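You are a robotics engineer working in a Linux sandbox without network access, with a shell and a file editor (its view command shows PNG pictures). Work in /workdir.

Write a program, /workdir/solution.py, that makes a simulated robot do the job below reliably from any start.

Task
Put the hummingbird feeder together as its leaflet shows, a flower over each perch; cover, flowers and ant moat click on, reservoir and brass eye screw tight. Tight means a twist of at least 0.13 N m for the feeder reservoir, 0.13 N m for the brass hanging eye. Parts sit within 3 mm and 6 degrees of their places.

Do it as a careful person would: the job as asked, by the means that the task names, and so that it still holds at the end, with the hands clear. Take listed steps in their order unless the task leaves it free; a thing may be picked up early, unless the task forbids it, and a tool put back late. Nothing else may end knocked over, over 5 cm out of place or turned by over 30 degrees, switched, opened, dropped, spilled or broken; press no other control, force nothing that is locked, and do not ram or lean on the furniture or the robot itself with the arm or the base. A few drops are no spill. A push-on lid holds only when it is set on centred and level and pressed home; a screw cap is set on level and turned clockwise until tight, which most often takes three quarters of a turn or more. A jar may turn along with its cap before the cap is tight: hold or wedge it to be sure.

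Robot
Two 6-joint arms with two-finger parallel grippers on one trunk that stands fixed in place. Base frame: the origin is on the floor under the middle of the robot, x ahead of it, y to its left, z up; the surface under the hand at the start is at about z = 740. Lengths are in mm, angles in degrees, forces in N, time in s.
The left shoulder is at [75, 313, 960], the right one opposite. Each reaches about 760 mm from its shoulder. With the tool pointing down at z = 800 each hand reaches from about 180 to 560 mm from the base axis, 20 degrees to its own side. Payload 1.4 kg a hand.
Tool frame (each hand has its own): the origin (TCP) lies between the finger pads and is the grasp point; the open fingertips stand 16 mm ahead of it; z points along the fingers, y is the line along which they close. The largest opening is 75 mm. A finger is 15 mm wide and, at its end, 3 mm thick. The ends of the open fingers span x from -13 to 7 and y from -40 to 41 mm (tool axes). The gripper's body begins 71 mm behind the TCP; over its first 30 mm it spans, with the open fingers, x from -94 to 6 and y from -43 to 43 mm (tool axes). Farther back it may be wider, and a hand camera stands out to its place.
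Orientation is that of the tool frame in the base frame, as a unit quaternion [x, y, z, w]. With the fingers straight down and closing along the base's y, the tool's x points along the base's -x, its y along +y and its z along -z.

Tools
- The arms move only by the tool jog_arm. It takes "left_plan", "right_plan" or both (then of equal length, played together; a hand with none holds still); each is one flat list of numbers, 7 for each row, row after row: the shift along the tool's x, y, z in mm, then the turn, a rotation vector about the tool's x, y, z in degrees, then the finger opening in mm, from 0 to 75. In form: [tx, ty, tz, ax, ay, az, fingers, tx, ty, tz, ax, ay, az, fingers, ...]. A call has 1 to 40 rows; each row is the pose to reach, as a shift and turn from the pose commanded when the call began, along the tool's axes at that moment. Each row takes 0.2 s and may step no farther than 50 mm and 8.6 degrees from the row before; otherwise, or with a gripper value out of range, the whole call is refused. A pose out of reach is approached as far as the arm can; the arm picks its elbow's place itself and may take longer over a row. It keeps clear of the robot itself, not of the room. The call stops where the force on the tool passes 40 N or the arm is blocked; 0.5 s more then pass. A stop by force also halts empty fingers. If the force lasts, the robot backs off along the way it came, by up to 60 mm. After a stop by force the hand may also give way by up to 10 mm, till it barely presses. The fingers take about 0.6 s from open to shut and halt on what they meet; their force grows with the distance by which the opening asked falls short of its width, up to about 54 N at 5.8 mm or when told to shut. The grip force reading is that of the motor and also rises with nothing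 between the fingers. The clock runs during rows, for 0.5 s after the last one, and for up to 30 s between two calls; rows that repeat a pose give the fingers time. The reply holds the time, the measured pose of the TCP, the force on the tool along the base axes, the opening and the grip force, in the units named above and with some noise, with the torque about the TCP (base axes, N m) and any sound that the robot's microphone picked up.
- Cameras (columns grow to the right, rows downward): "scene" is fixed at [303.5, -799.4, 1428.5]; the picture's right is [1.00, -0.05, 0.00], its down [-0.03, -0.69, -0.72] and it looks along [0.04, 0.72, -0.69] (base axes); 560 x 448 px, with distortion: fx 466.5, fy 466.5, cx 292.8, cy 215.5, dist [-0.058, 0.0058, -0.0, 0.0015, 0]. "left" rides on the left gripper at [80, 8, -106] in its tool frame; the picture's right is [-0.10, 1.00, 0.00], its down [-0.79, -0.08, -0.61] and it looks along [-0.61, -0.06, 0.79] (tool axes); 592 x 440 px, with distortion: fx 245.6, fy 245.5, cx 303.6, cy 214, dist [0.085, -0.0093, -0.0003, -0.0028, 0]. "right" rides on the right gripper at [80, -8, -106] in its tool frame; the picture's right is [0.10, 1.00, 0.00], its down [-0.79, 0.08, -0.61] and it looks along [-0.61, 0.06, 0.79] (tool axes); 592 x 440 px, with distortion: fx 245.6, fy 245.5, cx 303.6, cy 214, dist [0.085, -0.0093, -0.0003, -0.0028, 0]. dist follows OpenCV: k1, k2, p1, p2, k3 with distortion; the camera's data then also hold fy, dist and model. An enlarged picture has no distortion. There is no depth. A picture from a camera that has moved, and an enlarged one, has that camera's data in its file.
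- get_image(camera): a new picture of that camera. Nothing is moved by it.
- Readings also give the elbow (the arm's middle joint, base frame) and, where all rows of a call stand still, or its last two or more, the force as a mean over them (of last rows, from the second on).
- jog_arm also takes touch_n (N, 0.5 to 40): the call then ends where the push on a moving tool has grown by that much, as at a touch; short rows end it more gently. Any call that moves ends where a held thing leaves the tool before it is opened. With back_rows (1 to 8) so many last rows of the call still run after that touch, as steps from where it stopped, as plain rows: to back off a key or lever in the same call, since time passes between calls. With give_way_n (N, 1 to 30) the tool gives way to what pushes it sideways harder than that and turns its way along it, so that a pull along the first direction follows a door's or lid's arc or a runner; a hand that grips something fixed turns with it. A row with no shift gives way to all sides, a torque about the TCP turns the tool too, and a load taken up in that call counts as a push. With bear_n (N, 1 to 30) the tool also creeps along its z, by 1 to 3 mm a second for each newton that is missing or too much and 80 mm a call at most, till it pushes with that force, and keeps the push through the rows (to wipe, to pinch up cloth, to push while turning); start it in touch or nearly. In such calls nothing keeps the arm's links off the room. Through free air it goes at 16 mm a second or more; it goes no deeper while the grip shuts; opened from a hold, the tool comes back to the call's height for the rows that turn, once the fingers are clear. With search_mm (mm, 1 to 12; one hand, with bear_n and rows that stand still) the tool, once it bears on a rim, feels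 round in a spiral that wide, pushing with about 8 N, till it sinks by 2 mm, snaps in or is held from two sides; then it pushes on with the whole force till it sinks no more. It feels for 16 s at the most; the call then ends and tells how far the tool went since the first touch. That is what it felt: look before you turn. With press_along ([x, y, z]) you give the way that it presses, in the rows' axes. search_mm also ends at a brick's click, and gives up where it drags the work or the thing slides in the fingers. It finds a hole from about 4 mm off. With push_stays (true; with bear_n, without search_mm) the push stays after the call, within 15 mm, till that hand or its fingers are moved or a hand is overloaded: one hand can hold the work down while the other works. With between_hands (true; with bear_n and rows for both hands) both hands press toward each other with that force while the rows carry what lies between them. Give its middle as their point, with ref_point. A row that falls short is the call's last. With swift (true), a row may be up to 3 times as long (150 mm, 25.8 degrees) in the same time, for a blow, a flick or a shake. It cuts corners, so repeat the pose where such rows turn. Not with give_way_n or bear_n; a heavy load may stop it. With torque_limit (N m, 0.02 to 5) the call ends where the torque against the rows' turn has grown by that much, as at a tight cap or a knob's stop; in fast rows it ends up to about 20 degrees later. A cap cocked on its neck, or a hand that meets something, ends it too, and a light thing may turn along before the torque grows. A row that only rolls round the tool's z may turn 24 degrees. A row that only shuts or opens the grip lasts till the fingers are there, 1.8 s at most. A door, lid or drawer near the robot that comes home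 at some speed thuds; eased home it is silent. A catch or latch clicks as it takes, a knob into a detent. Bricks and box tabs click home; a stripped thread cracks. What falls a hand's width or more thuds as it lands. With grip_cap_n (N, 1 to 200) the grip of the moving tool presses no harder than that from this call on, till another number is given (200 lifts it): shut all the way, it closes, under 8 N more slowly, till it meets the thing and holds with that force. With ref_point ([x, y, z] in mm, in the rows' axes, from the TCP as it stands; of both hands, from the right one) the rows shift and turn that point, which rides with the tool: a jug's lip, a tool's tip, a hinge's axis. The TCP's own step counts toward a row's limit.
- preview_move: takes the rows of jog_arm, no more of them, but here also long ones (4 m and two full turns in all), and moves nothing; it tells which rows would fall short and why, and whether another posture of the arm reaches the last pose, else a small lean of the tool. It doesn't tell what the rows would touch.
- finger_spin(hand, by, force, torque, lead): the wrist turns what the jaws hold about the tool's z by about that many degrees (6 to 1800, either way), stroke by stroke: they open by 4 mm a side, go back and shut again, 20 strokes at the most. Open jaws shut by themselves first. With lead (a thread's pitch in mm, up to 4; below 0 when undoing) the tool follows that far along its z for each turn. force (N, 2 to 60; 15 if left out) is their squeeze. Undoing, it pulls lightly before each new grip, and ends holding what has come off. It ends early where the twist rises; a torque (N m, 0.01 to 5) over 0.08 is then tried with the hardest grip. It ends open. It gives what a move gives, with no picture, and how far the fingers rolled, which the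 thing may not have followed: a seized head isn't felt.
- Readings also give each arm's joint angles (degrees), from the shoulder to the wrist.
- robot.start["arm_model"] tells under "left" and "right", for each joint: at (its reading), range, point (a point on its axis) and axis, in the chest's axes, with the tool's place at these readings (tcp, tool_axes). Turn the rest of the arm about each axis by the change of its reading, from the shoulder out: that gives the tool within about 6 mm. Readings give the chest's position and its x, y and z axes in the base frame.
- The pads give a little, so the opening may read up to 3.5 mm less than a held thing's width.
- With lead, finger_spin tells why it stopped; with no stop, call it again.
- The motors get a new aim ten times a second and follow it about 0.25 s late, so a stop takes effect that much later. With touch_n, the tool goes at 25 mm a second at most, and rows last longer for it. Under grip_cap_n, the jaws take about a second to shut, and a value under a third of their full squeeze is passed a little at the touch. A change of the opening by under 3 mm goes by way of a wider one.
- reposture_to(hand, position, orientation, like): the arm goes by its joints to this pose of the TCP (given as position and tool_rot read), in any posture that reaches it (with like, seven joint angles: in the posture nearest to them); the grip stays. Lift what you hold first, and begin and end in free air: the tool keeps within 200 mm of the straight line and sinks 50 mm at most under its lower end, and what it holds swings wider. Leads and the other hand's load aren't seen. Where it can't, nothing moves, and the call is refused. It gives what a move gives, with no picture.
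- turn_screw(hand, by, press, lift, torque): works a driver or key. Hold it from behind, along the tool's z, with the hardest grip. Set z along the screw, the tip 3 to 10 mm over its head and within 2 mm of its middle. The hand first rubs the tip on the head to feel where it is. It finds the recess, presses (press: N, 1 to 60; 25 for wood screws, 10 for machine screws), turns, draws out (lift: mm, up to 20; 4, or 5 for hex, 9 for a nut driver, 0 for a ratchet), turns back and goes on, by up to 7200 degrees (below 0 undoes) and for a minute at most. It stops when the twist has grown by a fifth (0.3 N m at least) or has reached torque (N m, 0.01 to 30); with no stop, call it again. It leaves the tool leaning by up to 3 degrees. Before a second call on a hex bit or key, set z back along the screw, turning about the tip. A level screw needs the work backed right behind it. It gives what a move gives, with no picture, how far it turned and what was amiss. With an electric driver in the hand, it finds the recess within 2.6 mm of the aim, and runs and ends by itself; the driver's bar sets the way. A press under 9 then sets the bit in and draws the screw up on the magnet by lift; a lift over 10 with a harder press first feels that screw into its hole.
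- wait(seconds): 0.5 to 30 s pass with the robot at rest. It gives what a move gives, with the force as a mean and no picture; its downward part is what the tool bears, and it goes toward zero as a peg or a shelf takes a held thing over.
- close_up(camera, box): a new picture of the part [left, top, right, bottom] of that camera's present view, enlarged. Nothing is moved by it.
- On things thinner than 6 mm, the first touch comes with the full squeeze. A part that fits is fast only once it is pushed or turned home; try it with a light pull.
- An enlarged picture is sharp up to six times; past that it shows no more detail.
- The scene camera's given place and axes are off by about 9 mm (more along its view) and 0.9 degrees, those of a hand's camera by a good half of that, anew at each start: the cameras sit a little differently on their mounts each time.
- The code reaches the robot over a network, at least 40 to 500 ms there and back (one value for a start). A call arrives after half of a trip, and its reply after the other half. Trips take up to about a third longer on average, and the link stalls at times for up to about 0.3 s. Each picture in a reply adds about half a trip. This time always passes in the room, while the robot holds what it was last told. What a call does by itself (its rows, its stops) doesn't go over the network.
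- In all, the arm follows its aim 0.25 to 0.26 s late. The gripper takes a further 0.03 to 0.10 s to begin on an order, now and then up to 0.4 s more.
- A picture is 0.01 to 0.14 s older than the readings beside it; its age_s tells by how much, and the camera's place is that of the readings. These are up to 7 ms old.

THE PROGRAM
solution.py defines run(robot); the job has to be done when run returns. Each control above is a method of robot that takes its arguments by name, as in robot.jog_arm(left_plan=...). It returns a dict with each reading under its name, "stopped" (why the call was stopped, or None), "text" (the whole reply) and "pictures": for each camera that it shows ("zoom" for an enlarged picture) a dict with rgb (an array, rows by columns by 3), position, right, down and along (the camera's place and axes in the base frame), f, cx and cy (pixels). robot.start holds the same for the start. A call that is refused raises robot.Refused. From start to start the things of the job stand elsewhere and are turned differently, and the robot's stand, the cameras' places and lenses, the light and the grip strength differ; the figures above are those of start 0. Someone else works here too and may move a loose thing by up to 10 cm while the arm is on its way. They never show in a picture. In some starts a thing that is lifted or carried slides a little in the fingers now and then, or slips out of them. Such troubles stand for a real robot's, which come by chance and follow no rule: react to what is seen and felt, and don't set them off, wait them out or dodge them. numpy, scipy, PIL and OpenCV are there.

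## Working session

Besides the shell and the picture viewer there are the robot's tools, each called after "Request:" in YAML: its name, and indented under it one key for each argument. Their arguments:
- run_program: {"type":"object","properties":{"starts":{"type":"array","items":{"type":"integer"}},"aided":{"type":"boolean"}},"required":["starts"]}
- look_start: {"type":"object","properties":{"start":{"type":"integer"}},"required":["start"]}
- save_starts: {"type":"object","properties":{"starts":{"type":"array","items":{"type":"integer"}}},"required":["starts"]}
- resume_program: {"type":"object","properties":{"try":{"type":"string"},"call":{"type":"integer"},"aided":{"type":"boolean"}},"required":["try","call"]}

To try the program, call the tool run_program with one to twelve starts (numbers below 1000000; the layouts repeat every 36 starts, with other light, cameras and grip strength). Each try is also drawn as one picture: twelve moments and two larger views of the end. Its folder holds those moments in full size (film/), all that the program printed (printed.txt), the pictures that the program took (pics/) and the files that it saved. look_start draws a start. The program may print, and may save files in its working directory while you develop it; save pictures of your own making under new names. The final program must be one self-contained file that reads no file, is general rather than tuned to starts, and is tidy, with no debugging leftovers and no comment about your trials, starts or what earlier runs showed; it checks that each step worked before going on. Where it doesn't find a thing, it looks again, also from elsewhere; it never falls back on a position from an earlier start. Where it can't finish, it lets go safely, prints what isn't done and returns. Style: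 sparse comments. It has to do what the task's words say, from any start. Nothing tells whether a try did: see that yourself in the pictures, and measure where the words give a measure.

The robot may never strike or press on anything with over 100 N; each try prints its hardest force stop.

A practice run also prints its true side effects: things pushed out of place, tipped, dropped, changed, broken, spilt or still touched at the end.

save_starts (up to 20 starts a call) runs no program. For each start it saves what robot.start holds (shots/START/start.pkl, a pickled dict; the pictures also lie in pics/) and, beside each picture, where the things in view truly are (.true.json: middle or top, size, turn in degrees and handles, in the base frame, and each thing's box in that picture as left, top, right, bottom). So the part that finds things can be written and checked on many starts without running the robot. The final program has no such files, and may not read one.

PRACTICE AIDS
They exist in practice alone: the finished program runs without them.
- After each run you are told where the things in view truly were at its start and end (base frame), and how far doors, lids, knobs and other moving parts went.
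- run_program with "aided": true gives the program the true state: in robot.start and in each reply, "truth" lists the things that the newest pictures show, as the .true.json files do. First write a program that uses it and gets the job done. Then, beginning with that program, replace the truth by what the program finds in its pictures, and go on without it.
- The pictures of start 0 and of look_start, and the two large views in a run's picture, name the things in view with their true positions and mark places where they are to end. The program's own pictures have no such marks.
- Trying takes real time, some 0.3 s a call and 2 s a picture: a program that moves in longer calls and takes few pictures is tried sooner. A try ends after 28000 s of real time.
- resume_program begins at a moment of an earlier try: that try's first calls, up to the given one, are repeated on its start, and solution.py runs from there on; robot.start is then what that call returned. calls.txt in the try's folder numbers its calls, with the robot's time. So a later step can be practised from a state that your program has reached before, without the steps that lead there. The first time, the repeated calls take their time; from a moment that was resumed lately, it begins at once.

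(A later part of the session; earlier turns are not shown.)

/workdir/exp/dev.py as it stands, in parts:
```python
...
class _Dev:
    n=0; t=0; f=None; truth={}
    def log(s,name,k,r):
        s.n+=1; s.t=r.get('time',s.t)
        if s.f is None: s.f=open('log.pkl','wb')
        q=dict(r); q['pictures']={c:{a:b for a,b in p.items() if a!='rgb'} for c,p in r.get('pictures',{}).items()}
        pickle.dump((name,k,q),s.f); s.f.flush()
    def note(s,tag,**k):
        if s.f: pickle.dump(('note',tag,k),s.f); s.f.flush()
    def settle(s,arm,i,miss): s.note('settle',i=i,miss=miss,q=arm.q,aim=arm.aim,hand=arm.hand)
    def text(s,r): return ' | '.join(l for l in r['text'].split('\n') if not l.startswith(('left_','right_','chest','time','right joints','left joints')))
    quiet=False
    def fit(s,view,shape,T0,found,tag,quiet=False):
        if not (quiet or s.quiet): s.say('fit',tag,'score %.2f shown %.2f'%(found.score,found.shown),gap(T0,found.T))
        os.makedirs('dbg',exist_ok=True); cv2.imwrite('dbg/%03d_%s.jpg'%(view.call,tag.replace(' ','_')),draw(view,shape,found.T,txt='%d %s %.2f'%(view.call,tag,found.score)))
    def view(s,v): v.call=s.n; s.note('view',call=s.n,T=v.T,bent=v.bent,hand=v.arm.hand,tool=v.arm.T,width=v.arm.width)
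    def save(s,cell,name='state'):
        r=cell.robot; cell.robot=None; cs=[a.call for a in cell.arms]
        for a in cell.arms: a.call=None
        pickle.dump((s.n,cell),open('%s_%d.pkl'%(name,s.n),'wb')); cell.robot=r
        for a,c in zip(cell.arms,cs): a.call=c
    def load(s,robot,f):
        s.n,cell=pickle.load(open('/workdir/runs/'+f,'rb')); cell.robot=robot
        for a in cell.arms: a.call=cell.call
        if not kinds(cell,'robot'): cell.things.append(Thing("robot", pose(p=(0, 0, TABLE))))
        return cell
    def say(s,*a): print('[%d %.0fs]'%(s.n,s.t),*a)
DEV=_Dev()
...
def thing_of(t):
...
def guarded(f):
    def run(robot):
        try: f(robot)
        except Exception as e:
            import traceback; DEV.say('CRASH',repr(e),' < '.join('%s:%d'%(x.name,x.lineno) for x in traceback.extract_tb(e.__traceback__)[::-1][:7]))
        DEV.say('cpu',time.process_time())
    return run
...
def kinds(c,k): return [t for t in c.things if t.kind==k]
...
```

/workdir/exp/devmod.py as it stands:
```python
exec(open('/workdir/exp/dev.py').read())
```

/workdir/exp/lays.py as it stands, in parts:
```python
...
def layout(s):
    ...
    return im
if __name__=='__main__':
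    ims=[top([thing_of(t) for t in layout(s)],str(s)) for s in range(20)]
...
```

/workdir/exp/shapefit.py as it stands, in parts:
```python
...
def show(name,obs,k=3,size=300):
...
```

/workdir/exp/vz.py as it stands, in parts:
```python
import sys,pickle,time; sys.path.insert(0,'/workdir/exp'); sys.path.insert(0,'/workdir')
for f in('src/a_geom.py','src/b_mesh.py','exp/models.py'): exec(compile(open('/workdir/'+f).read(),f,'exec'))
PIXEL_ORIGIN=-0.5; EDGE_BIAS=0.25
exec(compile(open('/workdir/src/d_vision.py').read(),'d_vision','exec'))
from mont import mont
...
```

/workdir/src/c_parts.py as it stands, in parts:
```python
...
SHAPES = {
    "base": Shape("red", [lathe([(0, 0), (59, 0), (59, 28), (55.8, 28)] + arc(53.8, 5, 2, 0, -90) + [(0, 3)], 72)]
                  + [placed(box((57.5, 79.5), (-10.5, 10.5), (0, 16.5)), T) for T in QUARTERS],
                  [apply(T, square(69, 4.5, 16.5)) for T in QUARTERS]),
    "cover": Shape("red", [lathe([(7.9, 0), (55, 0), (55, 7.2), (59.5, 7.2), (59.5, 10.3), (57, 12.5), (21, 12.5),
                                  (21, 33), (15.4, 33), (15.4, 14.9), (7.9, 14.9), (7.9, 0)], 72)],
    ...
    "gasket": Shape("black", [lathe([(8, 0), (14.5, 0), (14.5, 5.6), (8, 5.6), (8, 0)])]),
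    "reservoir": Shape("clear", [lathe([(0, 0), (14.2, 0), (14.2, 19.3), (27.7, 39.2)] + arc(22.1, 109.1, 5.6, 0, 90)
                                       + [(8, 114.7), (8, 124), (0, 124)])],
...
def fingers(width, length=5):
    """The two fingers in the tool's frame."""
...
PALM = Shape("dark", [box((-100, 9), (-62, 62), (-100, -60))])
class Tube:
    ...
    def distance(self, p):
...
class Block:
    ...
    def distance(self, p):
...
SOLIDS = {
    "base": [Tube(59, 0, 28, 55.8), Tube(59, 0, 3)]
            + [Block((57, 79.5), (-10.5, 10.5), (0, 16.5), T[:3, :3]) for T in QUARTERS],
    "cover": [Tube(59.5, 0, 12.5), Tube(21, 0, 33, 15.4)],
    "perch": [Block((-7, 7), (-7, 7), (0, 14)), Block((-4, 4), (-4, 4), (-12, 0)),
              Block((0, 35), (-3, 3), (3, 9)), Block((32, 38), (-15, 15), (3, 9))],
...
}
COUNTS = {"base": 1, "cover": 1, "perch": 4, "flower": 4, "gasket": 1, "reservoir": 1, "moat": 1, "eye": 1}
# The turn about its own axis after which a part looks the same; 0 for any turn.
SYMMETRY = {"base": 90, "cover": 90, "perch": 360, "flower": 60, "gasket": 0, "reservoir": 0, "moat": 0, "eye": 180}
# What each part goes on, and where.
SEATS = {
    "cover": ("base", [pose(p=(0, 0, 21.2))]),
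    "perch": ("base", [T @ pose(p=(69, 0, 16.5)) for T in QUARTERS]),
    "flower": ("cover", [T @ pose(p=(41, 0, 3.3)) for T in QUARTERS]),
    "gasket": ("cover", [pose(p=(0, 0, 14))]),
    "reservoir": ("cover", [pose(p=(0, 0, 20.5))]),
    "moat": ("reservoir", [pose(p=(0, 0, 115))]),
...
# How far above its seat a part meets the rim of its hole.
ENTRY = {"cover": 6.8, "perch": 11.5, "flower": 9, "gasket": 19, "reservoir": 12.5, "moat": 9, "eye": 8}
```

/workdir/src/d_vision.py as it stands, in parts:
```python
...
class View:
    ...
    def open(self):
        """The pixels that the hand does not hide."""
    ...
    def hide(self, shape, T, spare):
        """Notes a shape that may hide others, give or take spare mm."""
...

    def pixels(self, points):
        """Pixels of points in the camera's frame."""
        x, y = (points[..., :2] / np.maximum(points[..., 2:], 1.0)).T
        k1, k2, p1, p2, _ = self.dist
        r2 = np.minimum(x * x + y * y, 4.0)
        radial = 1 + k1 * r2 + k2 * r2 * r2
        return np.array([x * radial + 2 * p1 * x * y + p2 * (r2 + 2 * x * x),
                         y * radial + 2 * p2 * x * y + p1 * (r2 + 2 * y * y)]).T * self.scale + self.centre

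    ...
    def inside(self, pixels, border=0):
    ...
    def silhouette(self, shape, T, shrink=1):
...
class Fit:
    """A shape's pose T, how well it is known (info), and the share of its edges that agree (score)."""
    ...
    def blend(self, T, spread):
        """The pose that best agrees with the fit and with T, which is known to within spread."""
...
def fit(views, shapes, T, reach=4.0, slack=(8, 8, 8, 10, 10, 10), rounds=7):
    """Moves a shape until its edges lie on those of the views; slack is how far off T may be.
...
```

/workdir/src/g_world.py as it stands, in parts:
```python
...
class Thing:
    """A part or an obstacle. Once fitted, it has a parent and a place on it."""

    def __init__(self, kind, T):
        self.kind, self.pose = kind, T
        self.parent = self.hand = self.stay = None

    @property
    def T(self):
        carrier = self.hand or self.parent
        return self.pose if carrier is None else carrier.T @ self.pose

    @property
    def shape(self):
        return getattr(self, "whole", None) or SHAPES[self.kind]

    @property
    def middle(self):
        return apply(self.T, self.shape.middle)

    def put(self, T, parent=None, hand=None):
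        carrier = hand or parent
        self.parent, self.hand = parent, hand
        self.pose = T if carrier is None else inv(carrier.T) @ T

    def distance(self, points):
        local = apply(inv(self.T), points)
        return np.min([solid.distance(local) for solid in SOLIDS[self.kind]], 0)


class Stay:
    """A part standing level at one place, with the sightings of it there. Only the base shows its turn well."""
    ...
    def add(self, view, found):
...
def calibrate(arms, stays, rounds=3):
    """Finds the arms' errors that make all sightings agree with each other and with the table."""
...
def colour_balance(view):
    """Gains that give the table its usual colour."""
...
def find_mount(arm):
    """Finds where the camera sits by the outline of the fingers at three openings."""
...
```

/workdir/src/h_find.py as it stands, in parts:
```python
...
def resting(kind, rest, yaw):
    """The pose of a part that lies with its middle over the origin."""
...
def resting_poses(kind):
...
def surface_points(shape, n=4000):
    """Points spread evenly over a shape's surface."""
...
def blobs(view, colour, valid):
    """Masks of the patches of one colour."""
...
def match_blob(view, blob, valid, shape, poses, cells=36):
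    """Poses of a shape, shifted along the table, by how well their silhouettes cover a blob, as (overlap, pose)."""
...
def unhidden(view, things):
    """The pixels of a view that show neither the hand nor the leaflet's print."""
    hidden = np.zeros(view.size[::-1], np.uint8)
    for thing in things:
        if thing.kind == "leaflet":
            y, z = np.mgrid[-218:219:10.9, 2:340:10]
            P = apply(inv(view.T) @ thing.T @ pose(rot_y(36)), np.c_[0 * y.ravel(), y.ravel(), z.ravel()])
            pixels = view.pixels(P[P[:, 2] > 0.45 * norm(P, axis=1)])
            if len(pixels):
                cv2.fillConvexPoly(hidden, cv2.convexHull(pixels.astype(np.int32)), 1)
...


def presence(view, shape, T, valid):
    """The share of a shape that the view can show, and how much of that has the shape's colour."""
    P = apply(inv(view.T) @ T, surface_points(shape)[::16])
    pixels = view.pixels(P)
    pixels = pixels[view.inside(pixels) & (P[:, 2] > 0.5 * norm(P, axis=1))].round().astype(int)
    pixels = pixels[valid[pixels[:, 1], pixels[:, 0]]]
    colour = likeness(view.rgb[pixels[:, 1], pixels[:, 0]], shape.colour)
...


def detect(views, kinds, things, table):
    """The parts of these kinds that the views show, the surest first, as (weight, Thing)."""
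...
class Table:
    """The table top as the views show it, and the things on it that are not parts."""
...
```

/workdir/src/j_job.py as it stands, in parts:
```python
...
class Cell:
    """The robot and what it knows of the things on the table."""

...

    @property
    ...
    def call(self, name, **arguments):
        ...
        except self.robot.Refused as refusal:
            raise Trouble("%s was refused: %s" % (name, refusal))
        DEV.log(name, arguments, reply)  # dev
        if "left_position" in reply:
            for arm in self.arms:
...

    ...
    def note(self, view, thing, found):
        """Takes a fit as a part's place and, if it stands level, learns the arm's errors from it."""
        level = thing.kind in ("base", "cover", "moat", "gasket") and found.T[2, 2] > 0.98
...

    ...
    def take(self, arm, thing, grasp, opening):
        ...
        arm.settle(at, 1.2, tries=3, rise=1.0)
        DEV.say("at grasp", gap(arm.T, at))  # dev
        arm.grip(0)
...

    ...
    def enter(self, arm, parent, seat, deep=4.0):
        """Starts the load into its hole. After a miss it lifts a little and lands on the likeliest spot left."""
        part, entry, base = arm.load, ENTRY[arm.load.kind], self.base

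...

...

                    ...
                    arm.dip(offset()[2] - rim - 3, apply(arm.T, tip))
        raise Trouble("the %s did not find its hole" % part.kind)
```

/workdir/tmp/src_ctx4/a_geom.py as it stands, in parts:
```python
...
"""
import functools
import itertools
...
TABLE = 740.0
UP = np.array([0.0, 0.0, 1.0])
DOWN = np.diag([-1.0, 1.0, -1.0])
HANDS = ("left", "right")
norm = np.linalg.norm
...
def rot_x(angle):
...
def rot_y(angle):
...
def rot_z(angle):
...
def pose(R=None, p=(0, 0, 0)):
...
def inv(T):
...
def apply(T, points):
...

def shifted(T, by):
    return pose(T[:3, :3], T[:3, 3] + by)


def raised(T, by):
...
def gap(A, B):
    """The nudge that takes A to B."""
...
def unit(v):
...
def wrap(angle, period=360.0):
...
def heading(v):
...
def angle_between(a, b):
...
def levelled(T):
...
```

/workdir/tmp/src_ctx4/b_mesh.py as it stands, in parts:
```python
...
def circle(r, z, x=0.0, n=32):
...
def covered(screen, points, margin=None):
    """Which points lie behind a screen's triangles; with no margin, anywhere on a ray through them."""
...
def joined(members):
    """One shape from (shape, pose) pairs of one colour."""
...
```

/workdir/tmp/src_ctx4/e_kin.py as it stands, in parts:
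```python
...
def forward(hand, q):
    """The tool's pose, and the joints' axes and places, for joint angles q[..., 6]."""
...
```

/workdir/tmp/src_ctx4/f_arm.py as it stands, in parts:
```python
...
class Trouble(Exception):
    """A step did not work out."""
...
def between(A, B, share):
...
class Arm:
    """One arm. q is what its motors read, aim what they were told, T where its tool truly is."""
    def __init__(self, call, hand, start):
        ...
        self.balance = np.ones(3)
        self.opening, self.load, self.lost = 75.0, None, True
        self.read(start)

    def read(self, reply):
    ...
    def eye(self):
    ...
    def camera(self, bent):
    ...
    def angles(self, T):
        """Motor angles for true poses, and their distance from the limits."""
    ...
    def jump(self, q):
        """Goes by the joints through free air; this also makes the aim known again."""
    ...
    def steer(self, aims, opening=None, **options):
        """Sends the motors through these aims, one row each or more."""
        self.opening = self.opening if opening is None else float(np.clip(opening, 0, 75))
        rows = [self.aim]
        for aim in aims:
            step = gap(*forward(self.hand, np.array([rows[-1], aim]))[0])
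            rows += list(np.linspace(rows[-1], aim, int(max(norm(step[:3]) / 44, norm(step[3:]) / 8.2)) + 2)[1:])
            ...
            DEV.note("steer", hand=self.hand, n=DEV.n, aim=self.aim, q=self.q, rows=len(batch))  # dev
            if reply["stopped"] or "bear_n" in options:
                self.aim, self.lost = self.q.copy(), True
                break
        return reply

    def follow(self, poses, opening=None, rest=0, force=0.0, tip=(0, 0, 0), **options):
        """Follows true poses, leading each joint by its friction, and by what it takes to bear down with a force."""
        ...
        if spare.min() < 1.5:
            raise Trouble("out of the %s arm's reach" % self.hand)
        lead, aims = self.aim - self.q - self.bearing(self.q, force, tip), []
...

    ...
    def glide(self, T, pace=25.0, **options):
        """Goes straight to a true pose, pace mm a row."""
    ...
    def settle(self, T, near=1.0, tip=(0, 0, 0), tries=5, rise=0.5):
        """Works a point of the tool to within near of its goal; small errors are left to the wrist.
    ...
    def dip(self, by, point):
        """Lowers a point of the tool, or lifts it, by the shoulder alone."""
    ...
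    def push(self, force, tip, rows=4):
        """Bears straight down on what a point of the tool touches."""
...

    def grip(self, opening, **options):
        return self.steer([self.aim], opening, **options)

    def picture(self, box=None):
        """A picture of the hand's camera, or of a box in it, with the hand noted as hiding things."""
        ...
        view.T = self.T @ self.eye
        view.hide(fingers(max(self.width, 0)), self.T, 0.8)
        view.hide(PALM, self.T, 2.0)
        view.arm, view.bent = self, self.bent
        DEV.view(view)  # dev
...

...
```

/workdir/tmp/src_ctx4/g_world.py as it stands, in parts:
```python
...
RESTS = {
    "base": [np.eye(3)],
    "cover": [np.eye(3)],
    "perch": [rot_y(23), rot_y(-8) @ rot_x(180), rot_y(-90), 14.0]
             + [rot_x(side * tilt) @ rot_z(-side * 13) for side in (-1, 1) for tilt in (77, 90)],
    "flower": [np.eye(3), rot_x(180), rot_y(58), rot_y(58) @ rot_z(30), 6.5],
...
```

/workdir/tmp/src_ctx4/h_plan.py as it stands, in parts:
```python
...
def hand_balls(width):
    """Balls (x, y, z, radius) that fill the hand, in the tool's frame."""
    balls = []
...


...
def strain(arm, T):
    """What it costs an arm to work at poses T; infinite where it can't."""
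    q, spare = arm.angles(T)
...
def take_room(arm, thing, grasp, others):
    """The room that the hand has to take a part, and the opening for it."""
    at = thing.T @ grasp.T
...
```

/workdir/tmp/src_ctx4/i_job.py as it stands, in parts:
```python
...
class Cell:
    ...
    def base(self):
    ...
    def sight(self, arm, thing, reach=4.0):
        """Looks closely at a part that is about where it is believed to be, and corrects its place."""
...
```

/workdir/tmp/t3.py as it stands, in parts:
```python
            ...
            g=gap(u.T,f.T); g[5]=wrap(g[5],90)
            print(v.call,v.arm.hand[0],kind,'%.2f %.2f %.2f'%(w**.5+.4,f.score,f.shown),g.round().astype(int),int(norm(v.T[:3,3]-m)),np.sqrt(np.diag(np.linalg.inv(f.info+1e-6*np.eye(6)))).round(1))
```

```bash
cd /workdir; cp -r src tmp/src_ctx5; cat > src/i_plan.py <<'E'
# ---------------------------------------------------------------- room and reach

@functools.lru_cache(None)
def hand_balls(width):
    """Balls (x, y, z, radius) that fill the hand, in the tool's frame."""
    balls = []
    for z in (15.5, 12, 6, 0, -7, -14, -23, -32, -42, -52):
        back = np.interp(-z, (-16, -13, 14, 38, 62), (-6.4, -9.5, -32, -58, -100))
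        thick = np.interp(-z, (-16, 14, 38, 62), (1.7, 6.5, 17, 27))
        spare = np.interp(-z, (-6, 14, 52), (0.3, 1.5, 5))
        xs = np.linspace(back, 4.5 if z > 14 else 7, int((7 - back) / (6 + spare * 2)) + 2)
        balls += [(x, side * (width / 2 + y), z, spare) for x in xs for y in (2 * spare, thick) for side in (-1, 1)]
    reach = max(32, width / 2 + 16)
    balls += [(x, y, -78, 23) for x in range(-5, -95, -21) for y in np.linspace(-reach, reach, 5)]
    balls += [(-44, 0, z, 44) for z in range(-115, -200, -27)] + [(-105, 0, -180, 58)]
    balls += [(x, 0, -122, 15) for x in range(0, 70, 16)] + [(89, 0, -119, 31)]
    return np.array(balls)


def carried(poses, points):
    """Points of one frame at each of its poses."""
    return points @ poses[..., :3, :3].swapaxes(-1, -2) + poses[..., None, :3, 3]


def clearance(points, radii, things):
    """How far balls keep from the table and from things; more than 30 mm is not told apart."""
    points, radii = points.reshape(-1, 3), np.broadcast_to(radii, points.shape[:-1]).ravel()
    least = min((points[:, 2] - radii).min() - TABLE, 30)
    low, high = (points - radii[:, None]).min(0), (points + radii[:, None]).max(0)
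    for thing in things:
        at, extent = thing.T[:3, 3], EXTENTS[thing.kind] + 30
        if ((at > low - extent) & (at < high + extent)).all():
            near = norm(points - at, axis=1) < extent + radii
            least = (thing.distance(points[near]) - radii[near]).min(initial=least)
    return least


def room(poses, width, things):
    balls = hand_balls(round(width))
    return clearance(carried(np.array(poses), balls[:, :3]), balls[:, 3], things)


def tightness(spare):
    return 3 * np.exp(-spare / 2) if spare > 0.8 else np.inf


def backed(T, by):
    return T @ pose(p=(0, 0, -by))


def strain(arm, T):
    """What it costs an arm to work at poses T; infinite where it can't."""
    cost = np.full(T.shape[:-2], np.inf)
    fair = (T[..., 2, 2] < -0.3) & (norm(T[..., :3, 3] - arm.shoulder, axis=-1) < 790)
    T = T[fair]
    spare, lean = arm.angles(T)[1], np.degrees(np.arccos(np.minimum(-T[:, 2, 2], 1)))
    across = np.clip(-arm.side * T[:, 1, 3] - 60, 0, None)
    cost[fair] = np.where(spare > 4, (lean / 22) ** 2 + 3 * np.exp(np.minimum(4 - spare, 0) / 7) + across / 40, np.inf)
    return cost


def working_strain(arm, T, lift):
    """The strain at poses T and on the way down to them."""
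    cost = strain(arm, T)
    fair = np.isfinite(cost)
    cost[fair] = np.maximum(cost[fair], np.maximum(strain(arm, raised(T[fair], lift)), strain(arm, backed(T[fair], lift))))
    return cost


def easiest(options, width, things, need):
    """Of (cost, arm, poses) options, the cheapest arm and poses at which the hand has the room it needs."""
    for cost, arm, poses in sorted(options, key=lambda option: option[0]):
        if np.isfinite(cost) and room(poses, width, things) > need:
            return arm, poses
    raise Trouble("no hand can get there")


def viewpoint(arms, point, distance, things, turn=0.0):
    """An arm and a pose from which it sees a point above its fingers, turned about as wished round its line of sight."""
    options = []
    for arm, lean, yaw in itertools.product(arms, range(0, 61, 10), range(-90, 91, 30)):
        R = rot_z(heading(point - arm.shoulder)) @ rot_y(-lean) @ rot_z(yaw) @ DOWN
        T = pose(R, point) @ pose(p=-arm.eye[:3, 3] - distance * rot_y(-16)[:, 2])
        options.append((strain(arm, T[None])[0] + ((yaw - turn) / 35) ** 2, arm, [T]))
    arm, (T,) = easiest(options, 75, things, 25)
    return arm, T


def route(arm, goal, things):
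    """Joint angles to pass on the way to a goal so that nothing is touched, the goal included."""
    balls = hand_balls(round(max(arm.opening, arm.width)))
    for thing in things:
        if thing.root is arm.load:
            shell = apply(inv(arm.T) @ thing.T, thing.shape.shell[::len(thing.shape.shell) // 50 + 1])
            balls = np.vstack([balls, np.pad(shell, ((0, 0), (0, 1)))])
    things = [thing for thing in things if thing.root is not arm.load]

    def least(q):
        T, _, places = forward(arm.hand, q + arm.errors[:6])
        shares = np.linspace(0, 1, 4)[:, None]
        forearm = apply(arm.stand, places[:, 2:3] * shares + places[:, 3:4] * (1 - shares))
        return min(clearance(carried(arm.stand @ T, balls[:, :3]), balls[:, 3], things), clearance(forearm, 52, things))

    def margin(a, b):
        """The room on a leg, beyond what its ends allow for."""
        q = np.linspace(a, b, int(np.abs(b - a)[:4].max() / 2.5 + np.abs(b - a).max() / 10) + 3)
        return least(q[1:-1]) - min(22, ends - 3)

    def over(q, by):
        """Joint angles with the tool higher, and drawn in as far as that takes."""
        T = arm.stand @ forward(arm.hand, q + arm.errors[:6])[0]
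        inward = unit((arm.shoulder - T[:3, 3]) * (1, 1, 0))
        for back in range(0, 200, 15):
            higher, spare = arm.angles(shifted(T, UP * by + inward * back))
            if spare > 4:
                return higher
        return q

    ends, best = least(np.array([arm.q, goal])), (-np.inf, [goal])
    for rises in ((0, 0), (0, 45), (45, 0), (45, 45), (100, 0), (0, 100), (100, 100), (160, 45), (45, 160), (170, 170)):
        stops = [over(q, by) for q, by in zip((arm.q, goal), rises) if by] + [goal]
        spare = min(margin(a, b) for a, b in zip([arm.q] + stops, stops))
        if spare > best[0]:
            best = spare, stops
        if spare > 0:
            break
    DEV.route(arm, best[0], ends, len(best[1]))  # dev
    return best[1]


# ---------------------------------------------------------------- grasps

Grasp = collections.namedtuple("Grasp", "T lean width cost")
Plan = collections.namedtuple("Plan", "cost arm grasp opening goal")
DETOUR = 9.0


@functools.lru_cache(None)
def grasps(kind):
    """All ways to hold a kind of part, as the tool's pose in the part's frame."""
    around, ends = range(0, 360, 15), (0, 180)
    holds = {
        "base": [(pose(rot_z(a)) @ pose(rot_z(b), (0, 57.4, 21)), 3.2, (6,)) for a in around for b in ends],
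        "cover": [(pose(rot_z(a), (0, 0, 25)), 42, (7, 11)) for a in around],
        "perch": [(pose(rot_z(a), (x, 0, 7)), 14, (9, 11.5, 14)) for a in ends for x in (0, 3)]
                 + [(pose(rot_z(a + 90), (15.5, 0, 6)), 45, (10, 13)) for a in ends],
        "flower": [(pose(rot_z(a), (0, 0, 20)), 27, (8, 11)) for a in around],
        "gasket": [(pose(rot_z(a), (0, 0, 4)), 29, (14, 15)) for a in around],
        "reservoir": [(pose(rot_z(a), (0, 0, 95)), 56, (0,)) for a in around],
        "moat": [(pose(rot_z(a), (0, 0, 32)), 53, (2, 8)) for a in around],
        "eye": [(pose(rot_z(a), (0, 0, 26)), 28.3 if a % 180 else 4.7, (5, 9)) for a in range(0, 360, 90)],
    }[kind]
    steepest = {"base": 50, "cover": 50, "gasket": 50, "perch": 170}.get(kind, 120)
    found, alone = [], [Thing(kind, pose(p=(0, 0, 2 * TABLE)))]
    for (frame, width, depths), lean in itertools.product(holds, range(-steepest, steepest + 1, 10)):
        for k, depth in enumerate(depths):
            T = frame @ pose(DOWN @ rot_y(lean)) @ pose(p=(-np.interp(lean, (-30, 0, 30), (1.5, -1, -3)), 0, -depth))
            if room([alone[0].T @ T], min(width + 10, 75), alone) > 0.8:
                found.append(Grasp(T, lean, width, 0.7 * k + 2 * (abs(lean) > 60)))
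    return found


def grasps_of(thing, things):
    """A base with its cover on is held by the cover's collar."""
    for other in things:
        if other.kind == "cover" and other.parent is thing:
            return [grasp._replace(T=other.pose @ grasp.T) for grasp in grasps("cover")]
    return grasps(thing.kind)


def off_table(poses, options):
    """Whether the hand keeps off the table, for each grasp and each pose of the part."""
    lowest = np.zeros((len(options), len(poses)))
    for i, grasp in enumerate(options):
        balls = hand_balls(round(grasp.width + 9))
        lowest[i] = (poses[:, 2] @ grasp.T @ np.c_[balls[:, :3], np.ones(len(balls))].T - balls[:, 3]).min(1)
    return lowest > TABLE + 0.8


def holding_strain(arm, poses, options, lift, fair=True):
    """The strain for each grasp and each pose of the part."""
    i, j = np.nonzero(np.broadcast_to(fair, (len(options), len(poses))))
    cost = np.full((len(options), len(poses)), np.inf)
    cost[i, j] = working_strain(arm, poses[j] @ np.array([grasp.T for grasp in options])[i], lift)
    return cost


def take_room(thing, grasp, things):
    """The room that the hand has to take a part, and the opening for it."""
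    way = [backed(thing.T @ grasp.T, by) for by in (0, 15, 35, 55)]
    best = (-np.inf, 0)
    for extra in (22, 14, 9):
        opening = min(grasp.width + extra, 75)
        best = max(best, (min(room(way, opening, things), extra / 3), opening))
        if best[0] > 2.5:
            break
    return best


def place_room(goal, grasp, things):
    there = goal @ grasp.T
    return room([there, raised(there, 14), backed(there, 25)], min(grasp.width + 6, 75), things)


def choose(arms, thing, goals, things, extra=0.0, weight=1.5, limit=np.inf):
    """The cheapest plan to take a part straight to one of the goals, each of which may cost extra; or None."""
    options, ranked = grasps_of(thing, things), []
    others = [other for other in things if other.root is not thing]
    fair, at = off_table(thing.T[None], options), thing.T @ np.array([grasp.T for grasp in options])
    for arm in arms:
        take = holding_strain(arm, thing.T[None], options, 55, fair)[:, 0] + [grasp.cost for grasp in options]
        for hand, T in thing.failures:
            take += 5 * (hand is arm) * np.exp(-np.sum((at - T)[:, :3, :3] ** 2, (1, 2)) / 0.3)
        total = take[:, None] + weight * holding_strain(arm, goals, options, 25, take[:, None] < limit) + extra
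        ranked += [(total[i, j], arm, i, j) for i in np.flatnonzero(take < limit) for j in np.argsort(total[i])[:6]]
    takes, best = functools.lru_cache(None)(lambda i: take_room(thing, options[i], things)), None
    for cost, arm, i, j in sorted(ranked, key=lambda entry: entry[0])[:1500]:
        if cost >= limit:
            break
        spare, opening = takes(i)
        cost += tightness(spare)
        if cost < limit:
            cost += tightness(place_room(goals[j], options[i], others))
        if cost < limit:
            best, limit = Plan(cost, arm, options[i], opening, goals[j]), cost
    return best


def best_goal(arm, goals, things, extra=0.0):
    """The goal to which an arm best takes its load as it is now held, or None."""
    grasp = Grasp(inv(arm.load.pose), 0, arm.width + 1, 0)
    others = [other for other in things if other.root is not arm.load]
    costs = holding_strain(arm, goals, [grasp], 25)[0] + extra
    ranked = [(costs[j] + 3 * np.exp(-spare / 2), j) for j in np.argsort(costs)[:40] if np.isfinite(costs[j])
              for spare in [place_room(goals[j], grasp, others)] if spare > -0.5]
    return goals[min(ranked)[1]] if ranked else None


def stopovers(thing, spots, every_rest=False):
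    """Poses in which a part may be let go on the table."""
    rests = RESTS[thing.kind][:1] + [levelled(thing.T)[:3, :3].T @ thing.T[:3, :3]] * bool(thing.T[2, 2] < 0.85)
    if thing.kind == "perch":
        rests = rests + [rot_x(roll) @ rot_y(pitch) for roll in (-18, 0, 18) for pitch in (0, 23) if roll or not pitch]
    if every_rest:
        rests = rests + [rest for rest in RESTS[thing.kind][1:] if not np.isscalar(rest)]
    poses = [resting(thing.kind, rest, yaw) for rest in rests for yaw in range(0, 360, 30)]
    return np.array([shifted(T, (x, y, 0)) for x, y in spots for T in poses]).reshape(-1, 4, 4)


def remaining_costs(arms, thing, stops, goals, things):
    """What it would still cost to bring a part from each stop to a goal, by way of other stops if need be."""
    options, finishes, eases = grasps_of(thing, things), [], []
    others = [other for other in things if other.root is not thing]
    fair = off_table(stops, options)
    for arm in arms:
        costs = 1.5 * holding_strain(arm, goals, options, 25)
        finishes.append([row.min() + (row.min() < 12 and tightness(place_room(goals[row.argmin()], grasp, others)))
                         if row.min() < 12 else np.inf for row, grasp in zip(costs, options)])
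        eases.append(holding_strain(arm, stops, options, 45, fair) + [[grasp.cost] for grasp in options])
    finish, ease = np.concatenate(finishes)[:, None], np.vstack(eases)
    value = (ease + finish).min(0)
    for _ in range(2):
        value = np.minimum(value, (ease + (0.5 * ease + value).min(1, keepdims=True) + DETOUR).min(0))
    return value + DETOUR


# ---------------------------------------------------------------- places on the table

def table_grid(table, xs, ys, margin):
    grid = np.array([(x, y, TABLE) for x in xs for y in ys], float)
    return grid[table.margin(grid) > margin]


def footroom(grid, thing):
    """How far points of the table are from a thing that stands on it."""
    return np.min([thing.distance(grid + UP * z) for z in (4, 12, 22, 40)], 0)


def free_spots(table, thing, things, taboo=()):
    """Some places, spread over the table, where a part can lie with room around it."""
    radius = norm((thing.shape.shell - thing.shape.middle)[:, :2], axis=1).max()
    grid = table_grid(table, range(230, 561, 15), range(-500, 501, 15), radius + 30)
    gaps = [footroom(grid, other) for other in things if other.root is not thing and other.kind != "robot"]
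    gaps += [norm(grid - at[:3, 3], axis=1) - 125 for at in taboo]
    spare, spots = np.min(gaps, 0) - radius, set()
    for anchor in ((350, 0), (330, 130), (330, -130), (460, 60), (460, -60), (350, 300), (350, -300), thing.middle[:2]):
        cost = norm(grid[:, :2] - anchor, axis=1) + 6 * np.clip(55 - spare, 0, None) + np.where(spare > 18, 0, np.inf)
        if np.isfinite(cost.min(initial=np.inf)):
            spots.add(tuple(grid[np.argmin(cost), :2]))
    return sorted(spots)


def fetching_cost(arm, parts):
    return sum(min(max(norm(part.middle - arm.shoulder) - 640, 0) / 12, DETOUR) for part in parts)


def screwing_costs(arms, poses, parts):
    """What it costs to turn the reservoir and the eye with the feeder at these poses."""
    costs = []
    for arm in arms:
        r = norm((poses[:, :3, 3] - arm.shoulder)[:, :2], axis=1)
        fair = (r > 250) & (r < 412) & (poses[:, 0, 3] > 285)
        costs.append(np.where(fair, ((r - 340) / 45) ** 2 + fetching_cost(arm, parts), np.inf))
    return np.min(costs, 0)


def trimming_costs(arms, poses, parts):
    """What it costs to fit the cover, perches and flowers with the base at these poses."""
    options = [grasp for grasp in grasps("perch") if grasp.width < 20 and not grasp.cost and abs(grasp.lean) < 45][::2]
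    seats = (poses[:, None] @ np.array(SEATS["perch"][1])).reshape(-1, 4, 4)
    small = [part for part in parts if part.kind != "cover"]
    costs = [1.5 * holding_strain(arm, seats, options, 25).min(0) + fetching_cost(arm, small) / 8 for arm in arms]
    return 1.5 * np.minimum(np.min(costs, 0), 40).reshape(-1, 4).sum(1)


def work_places(table, base, things, yaws):
    """The base's own pose, then others on the table; for each, what its crowding costs and the parts in its way."""
    grid = table_grid(table, range(290, 541, 25), range(-400, 401, 25), 88)
    others = [thing for thing in things if thing.root is not base and thing.kind != "robot"]
    gaps = np.array([footroom(grid, thing) for thing in others])
    movable = np.array([thing.kind in SHAPES for thing in others])[:, None]
    blocking = gaps < np.where(movable, 112, 100)
    crowding = np.where(blocking, np.where(movable, DETOUR + 3, np.inf), 3 * np.exp(np.minimum(112 - gaps, 12) / 14))
    places = [(base.T, 0.0, [])]
    for k in np.flatnonzero(crowding.sum(0) < 3 * DETOUR):
        cost = DETOUR + crowding[:, k].sum() + norm(grid[k] - base.T[:3, 3]) / 200
        places += [(pose(rot_z(yaw), grid[k]), cost, list(itertools.compress(others, blocking[:, k]))) for yaw in yaws]
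    return places
E
python3 - <<'E'
import re
def sub(f,a,b):
    s=open(f).read(); assert a in s,(f,a); open(f,'w').write(s.replace(a,b))
sub('src/a_geom.py','import functools','import collections\nimport functools')
sub('src/a_geom.py','''def shifted(T, by):
    return pose(T[:3, :3], T[:3, 3] + by)''','''def shifted(T, by):
    T = T.copy()
    T[..., :3, 3] += by
    return T''')
sub('src/c_parts.py','''COUNTS =''','''EXTENTS = {kind: max(norm(np.abs(solid.span).max(1)) for solid in solids) for kind, solids in SOLIDS.items()}
COUNTS =''')
sub('src/g_world.py','''        self.kind, self.pose = kind, T
        self.parent = self.hand = self.stay = None
''','''        self.kind, self.pose, self.shape = kind, T, SHAPES.get(kind)
        self.parent = self.hand = self.stay = None
        self.examined, self.failures = False, []
''')
sub('src/g_world.py','''    @property
    def shape(self):
        return getattr(self, "whole", None) or SHAPES[self.kind]
''','''    @property
    def root(self):
        return self.parent.root if self.parent else self
''')
sub('exp/dev.py','''    quiet=False
''','''    quiet=False
    def route(s,arm,spare,ends,n):
        if spare<0 or ends<5: s.say('route',arm.hand,'spare %.1f ends %.1f stops %d'%(spare,ends,n))
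''')
E
cat > tmp/p1.py <<'E'
import sys; sys.path.insert(0,'/workdir/exp')
from lays import *
t0=time.process_time()
print({k:len(grasps(k)) for k in SHAPES},time.process_time()-t0)
E
python3 tmp/p1.py; ls shots/0 shots/0/pics; python3 -c "
import json;j=json.load(open('/workdir/shots/0/pics/000_scene.true.json'));print(type(j), [t['name'] for t in (j if isinstance(j,list) else j['things'])])"
```

```text
{'base': 176, 'cover': 504, 'perch': 459, 'flower': 1200, 'gasket': 528, 'reservoir': 576, 'moat': 1200, 'eye': 188} 2.11165366
shots/0:
pics
start.pkl

shots/0/pics:
000_left.json
000_left.png
000_left.true.json
000_right.json
000_right.png
000_right.true.json
000_scene.json
000_scene.png
000_scene.true.json
<class 'dict'> ['feeder base', 'perch', 'perch', 'perch', 'perch', 'rubber gasket', 'feeder cover', 'feeder flower', 'feeder flower', 'feeder flower', 'feeder flower', 'feeder reservoir', 'ant moat', 'brass hanging eye', 'drying board', 'bottle stand']
```

```bash
cd /workdir; rm src/j_job.py; cat > src/j_cell.py <<'E'
# ---------------------------------------------------------------- looking

# The places of the tool from which an arm surveys its half of the table: x, y and lean.
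SURVEY = ((400, 300, 5), (260, 440, 0), (500, 440, 20), (500, 170, 20), (260, 150, 0))


class Cell:
    """The robot and what it knows of the things on the table."""

    def __init__(self, robot):
        self.robot = robot
        self.arms = [Arm(self.call, hand, robot.start) for hand in HANDS]
        self.base, self.table = Thing("base", pose(p=(0, 0, -TABLE))), None
        self.things = [Thing("robot", pose(p=(0, 0, TABLE))), self.base]
        self.stays, self.blanks, self.working = [], [], None
        self.snaps = self.popped = self.surveys = 0

    def loose(self, *kinds):
        return [thing for thing in self.things if thing.kind in kinds and thing.parent is None]

    def fitted(self, *kinds):
        return [thing for thing in self.things if thing.kind in kinds and thing.parent is not None]

    def call(self, name, **arguments):
        try:
            reply = getattr(self.robot, name)(**arguments)
        except self.robot.Refused as refusal:
            raise Trouble("%s was refused: %s" % (name, refusal))
        DEV.log(name, arguments, reply)  # dev
        for sound in re.findall("snap|pop", str(reply.get("heard"))):
            self.snaps += sound == "snap"
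            self.popped = max(self.popped + (1 if sound == "pop" else -1), 0)
        for arm in self.arms if "left_position" in reply else ():
            arm.read(reply)
            if arm.load is not None and arm.width < min(arm.held_width - 2.5, 0.7 * arm.held_width):
                part, arm.load, arm.lost = arm.load, None, True
                part.put(raised(part.T, TABLE - part.T[2, 3]))
                raise Trouble("the %s slipped out of the fingers" % part.kind)
        return reply

    def travel(self, arm, T):
        """Takes an arm to a pose through free air, once the other is out of the way."""
        if self.working not in (None, arm):
            self.park(self.working)
        self.working = arm
        goal, spare = arm.angles(T)
        if spare < 1.5:
            raise Trouble("out of the %s arm's reach" % arm.hand)
        for q in route(arm, goal, self.things):
            arm.jump(q)

    def park(self, arm):
        options = [(k, arm, [pose(DOWN, (x, y * arm.side, 990))]) for k, (x, y) in enumerate(((280, 480), (190, 560)))]
        self.travel(arm, easiest(options, 75, self.things, 25)[1][0])
        self.working = None

    def visit(self, arms, point, distance, turn=0.0):
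        """Brings a camera to rest at a distance from a point."""
        arm, T = viewpoint(arms, point, distance, self.things, turn)
        self.travel(arm, T)
        arm.rest(3, 75)
        return arm

    def close_up(self, arm, thing, spare):
        """An enlarged picture of a part, with the other parts nearby noted as hiding it."""
        view = arm.close_up(apply(thing.T, thing.shape.shell), spare)
        self.screen(view, thing)
        return view

    def screen(self, view, thing):
        for other in self.things:
            merged = {thing.kind, other.kind} == {"base", "cover"} and thing.root is other.root
            if other is not thing and other.shape and not merged and norm(other.middle - thing.middle) < 230:
                view.hide(other.shape, other.T, 1.5)

    def sight(self, arm, thing, reach=4.0):
        """Corrects the place of a part that is about where it is believed to be; otherwise looks around for it."""
        view = self.close_up(arm, thing, 8 + reach)
        found = fit([view], thing.shape, thing.T, reach, (8, 8, 3, 1.5, 1.5, 8))
        DEV.fit(view, thing.shape, thing.T, found, thing.kind)  # dev
        if found.score < 0.6:
            return self.locate(arm, thing, 45)
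        self.note(view, thing, found)
        return view

    def locate(self, arm, thing, spare):
        """Finds anew how a loose part lies, within spare of where it is believed to be."""
        view, shape = self.close_up(arm, thing, spare), thing.shape
        valid = unhidden(view, [other for other in self.things if other is not thing])
        rivals = [other for other in self.loose(*SHAPES) if other.shape.colour == shape.colour]
        guesses = []
        for blob in blobs(view, shape.colour, valid):
            matches = match_blob(view, blob, valid, shape, resting_poses(thing.kind))
            by_rest = {round(T[2, 3]): (overlap, T, blob) for overlap, T in matches[::-1] if overlap > 0.3}
            guesses += [(overlap, T, blob) for overlap, T, blob in by_rest.values()
                        if min(rivals, key=lambda other: norm(other.middle - apply(T, shape.middle))) is thing]
        results = []
        for _, T, blob in sorted(guesses, key=lambda guess: -guess[0])[:4]:
            found = fit([view], shape, T, 3 + shape.radius / 9, (12, 12, 2 + shape.radius / 5, 5, 5, 10), 9)
            drawn = (view.silhouette(shape, found.T) > 0) & valid
            overlap = (drawn & blob).sum() / (drawn | blob).sum()
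            DEV.say("  guess", "%.2f z %.1f -> score %.2f overlap %.2f" % (_, T[2, 3] - TABLE, found.score, overlap))  # dev
            results.append((found.score * min(1, found.shown / 0.3) + overlap, found))
        worth, found = max(results, key=lambda result: result[0], default=(0, Fit(thing.T)))
        DEV.fit(view, shape, thing.T, found, "locate " + thing.kind)  # dev
        if worth < 1.05:
            self.blanks.append(Thing(thing.kind, thing.T))
            raise Trouble("the %s is not where it was" % thing.kind)
        found.T = nearest_turn(thing.kind, found.T, thing.T)
        thing.stay = thing.stay if self.table is None else None
        self.note(view, thing, found)
        return view

    def note(self, view, thing, found):
        """Takes a fit as a part's place and, if it stands level, learns the arm's errors from it."""
        level = thing.kind != "perch" and found.T[2, 2] > 0.975
        if level and thing.kind in ("base", "cover", "moat") and found.score > 0.75 and found.shown > 0.4:
            if thing.stay is None:
                thing.stay = Stay(thing.kind, found.T)
                self.stays = self.stays[:1] + self.stays[1:][-14:] + [thing.stay]
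            thing.stay.add(view, found)
            calibrate(self.arms, self.stays, 3 if self.table is None else 1)
            before, view.T = view.T, view.arm.camera(view.bent)
            found.T = view.T @ inv(before) @ found.T
        rest = levelled(found.T) if level else found.T
        low = apply(rest, thing.shape.shell)[:, 2].min() - TABLE
        propped = any(other.distance(thing.middle) < 16 for other in self.loose("board", "stand"))
        on_table = thing is self.base or abs(low) < 4 and not propped
        thing.put(found.blend(raised(rest, -low), (99, 99, 0.6 if on_table else 99, *[0.25 if level else 9] * 2, 99)))
        thing.examined = True

    def examine(self, thing):
        """Goes to look at a loose part and at those right beside it."""
        arm = self.visit(self.arms, thing.middle, 150 + 1.2 * thing.shape.radius, 50 * (len(thing.failures) % 3 - 1)
                         * bool(thing.failures))
        self.locate(arm, thing, 40)
        for other in self.loose(*SHAPES):
            if not other.examined and thing.distance(other.middle) < other.shape.radius + 30:
                with contextlib.suppress(Trouble):
                    self.locate(arm, other, 25)
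        return arm

    def tour(self):
        """Pictures of the whole table; each tour takes them from other places than the last."""
        views, aside = [], (0, 1, -1)[self.surveys % 3]
        self.surveys += 1
        for arm in sorted(self.arms, key=lambda arm: arm is not self.working):
            for x, y, lean in SURVEY:
                T = pose(rot_y(-lean) @ rot_z(25 * aside) @ DOWN, (x, y * arm.side - 35 * aside, 980))
                if room([T], 75, self.things) > 20 and arm.angles(T)[1] > 2:
                    self.travel(arm, T)
                    arm.rest(2, 75)
                    if arm.mount is arm.given_mount:
                        find_mount(arm)
                    views.append(arm.picture())
        return views

    def find_base(self, views):
        base, guesses = self.base, []
        for view in views:
            valid = unhidden(view, self.loose("leaflet"))
            for blob in blobs(view, "red", valid):
                for overlap, T in match_blob(view, blob, valid, base.shape, resting_poses("base"))[:1]:
                    if overlap > 0.45:
                        found = fit([view], base.shape, T, 14, (25, 25, 25, 6, 6, 10))
                        guesses.append((overlap * found.score ** 2 * found.shown ** 0.5, T))
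        DEV.say("base guesses", [(round(w, 2), T[:2, 3].round()) for w, T in sorted(guesses, key=lambda g: -g[0])])  # dev
        for _, T in sorted(guesses, key=lambda guess: -guess[0])[:3]:
            base.put(nearest_turn("base", T, base.T))
            base.stay = None
            with contextlib.suppress(Trouble):
                arm = self.visit(self.arms, base.middle, 300)
                self.locate(arm, base, 50)
                return arm
        raise Trouble("the base is not to be seen")

    def tune(self):
        """Learns the errors of both arms by looking at the base from several sides."""
        for arm in sorted(self.arms, key=lambda arm: arm is not self.working):
            for distance, turn in ((240, 80), (240, -80), (320, 20), (210, 0)):
                with contextlib.suppress(Trouble):
                    self.locate(self.visit([arm], self.base.middle, distance, turn), self.base, 40)
            DEV.say("errors", arm.hand, arm.errors)  # dev

    def find_loose(self, views, kinds, table):
        """Replaces the loose parts of these kinds, and the furniture, by what the views show."""
        self.things = [thing for thing in self.things if thing.kind == "robot" or thing.root is self.base] + table.things
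        found = detect(views, kinds, self.things, table)
        for kind in kinds:
            ranked = [(weight * 0.3 ** sum(blank.kind == kind and norm(blank.middle - thing.middle) < 25
                                           for blank in self.blanks), thing) for weight, thing in found if thing.kind == kind]
            ranked.sort(key=lambda entry: -entry[0])
            DEV.say("found", kind, [(round(w, 2), t.middle.round()) for w, t in ranked[:COUNTS[kind] + 1]])  # dev
            self.things += [thing for _, thing in ranked[:COUNTS[kind] - len(self.fitted(kind))]]

    def survey(self):
        """Finds everything anew."""
        if self.surveys == 0:
            for arm in self.arms:
                arm.balance = colour_balance(arm.lens)
                self.park(arm)
        views = self.tour()
        self.find_loose(views, ["reservoir"], Table(views))
        arm = self.find_base(views)
        if self.table is None:
            self.tune()
        else:
            self.audit(arm)
        for view in views:
            view.T = view.arm.camera(view.bent)
        self.table = Table(views)
        self.find_loose(views, [kind for kind in ORDER if len(self.fitted(kind)) < COUNTS[kind]], self.table)
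        DEV.survey(self)  # dev

    def shows(self, view, part):
        """Whether a part is seen at its place; None if that is hidden."""
        view.screens = []
        self.screen(view, part)
        shown, alike = presence(view, part.shape, part.T, view.open)
        DEV.say("  shows", part.kind, "%.2f %.2f" % (shown, alike))  # dev
        return None if shown < 0.15 else alike > (0.25 if part.kind == "reservoir" else 0.55)

    def audit(self, arm):
        """Looks which seats of the feeder are taken, and corrects what is believed."""
        view = arm.close_up(apply(self.base.T, np.vstack([circle(110, 20), circle(30, 225)])))
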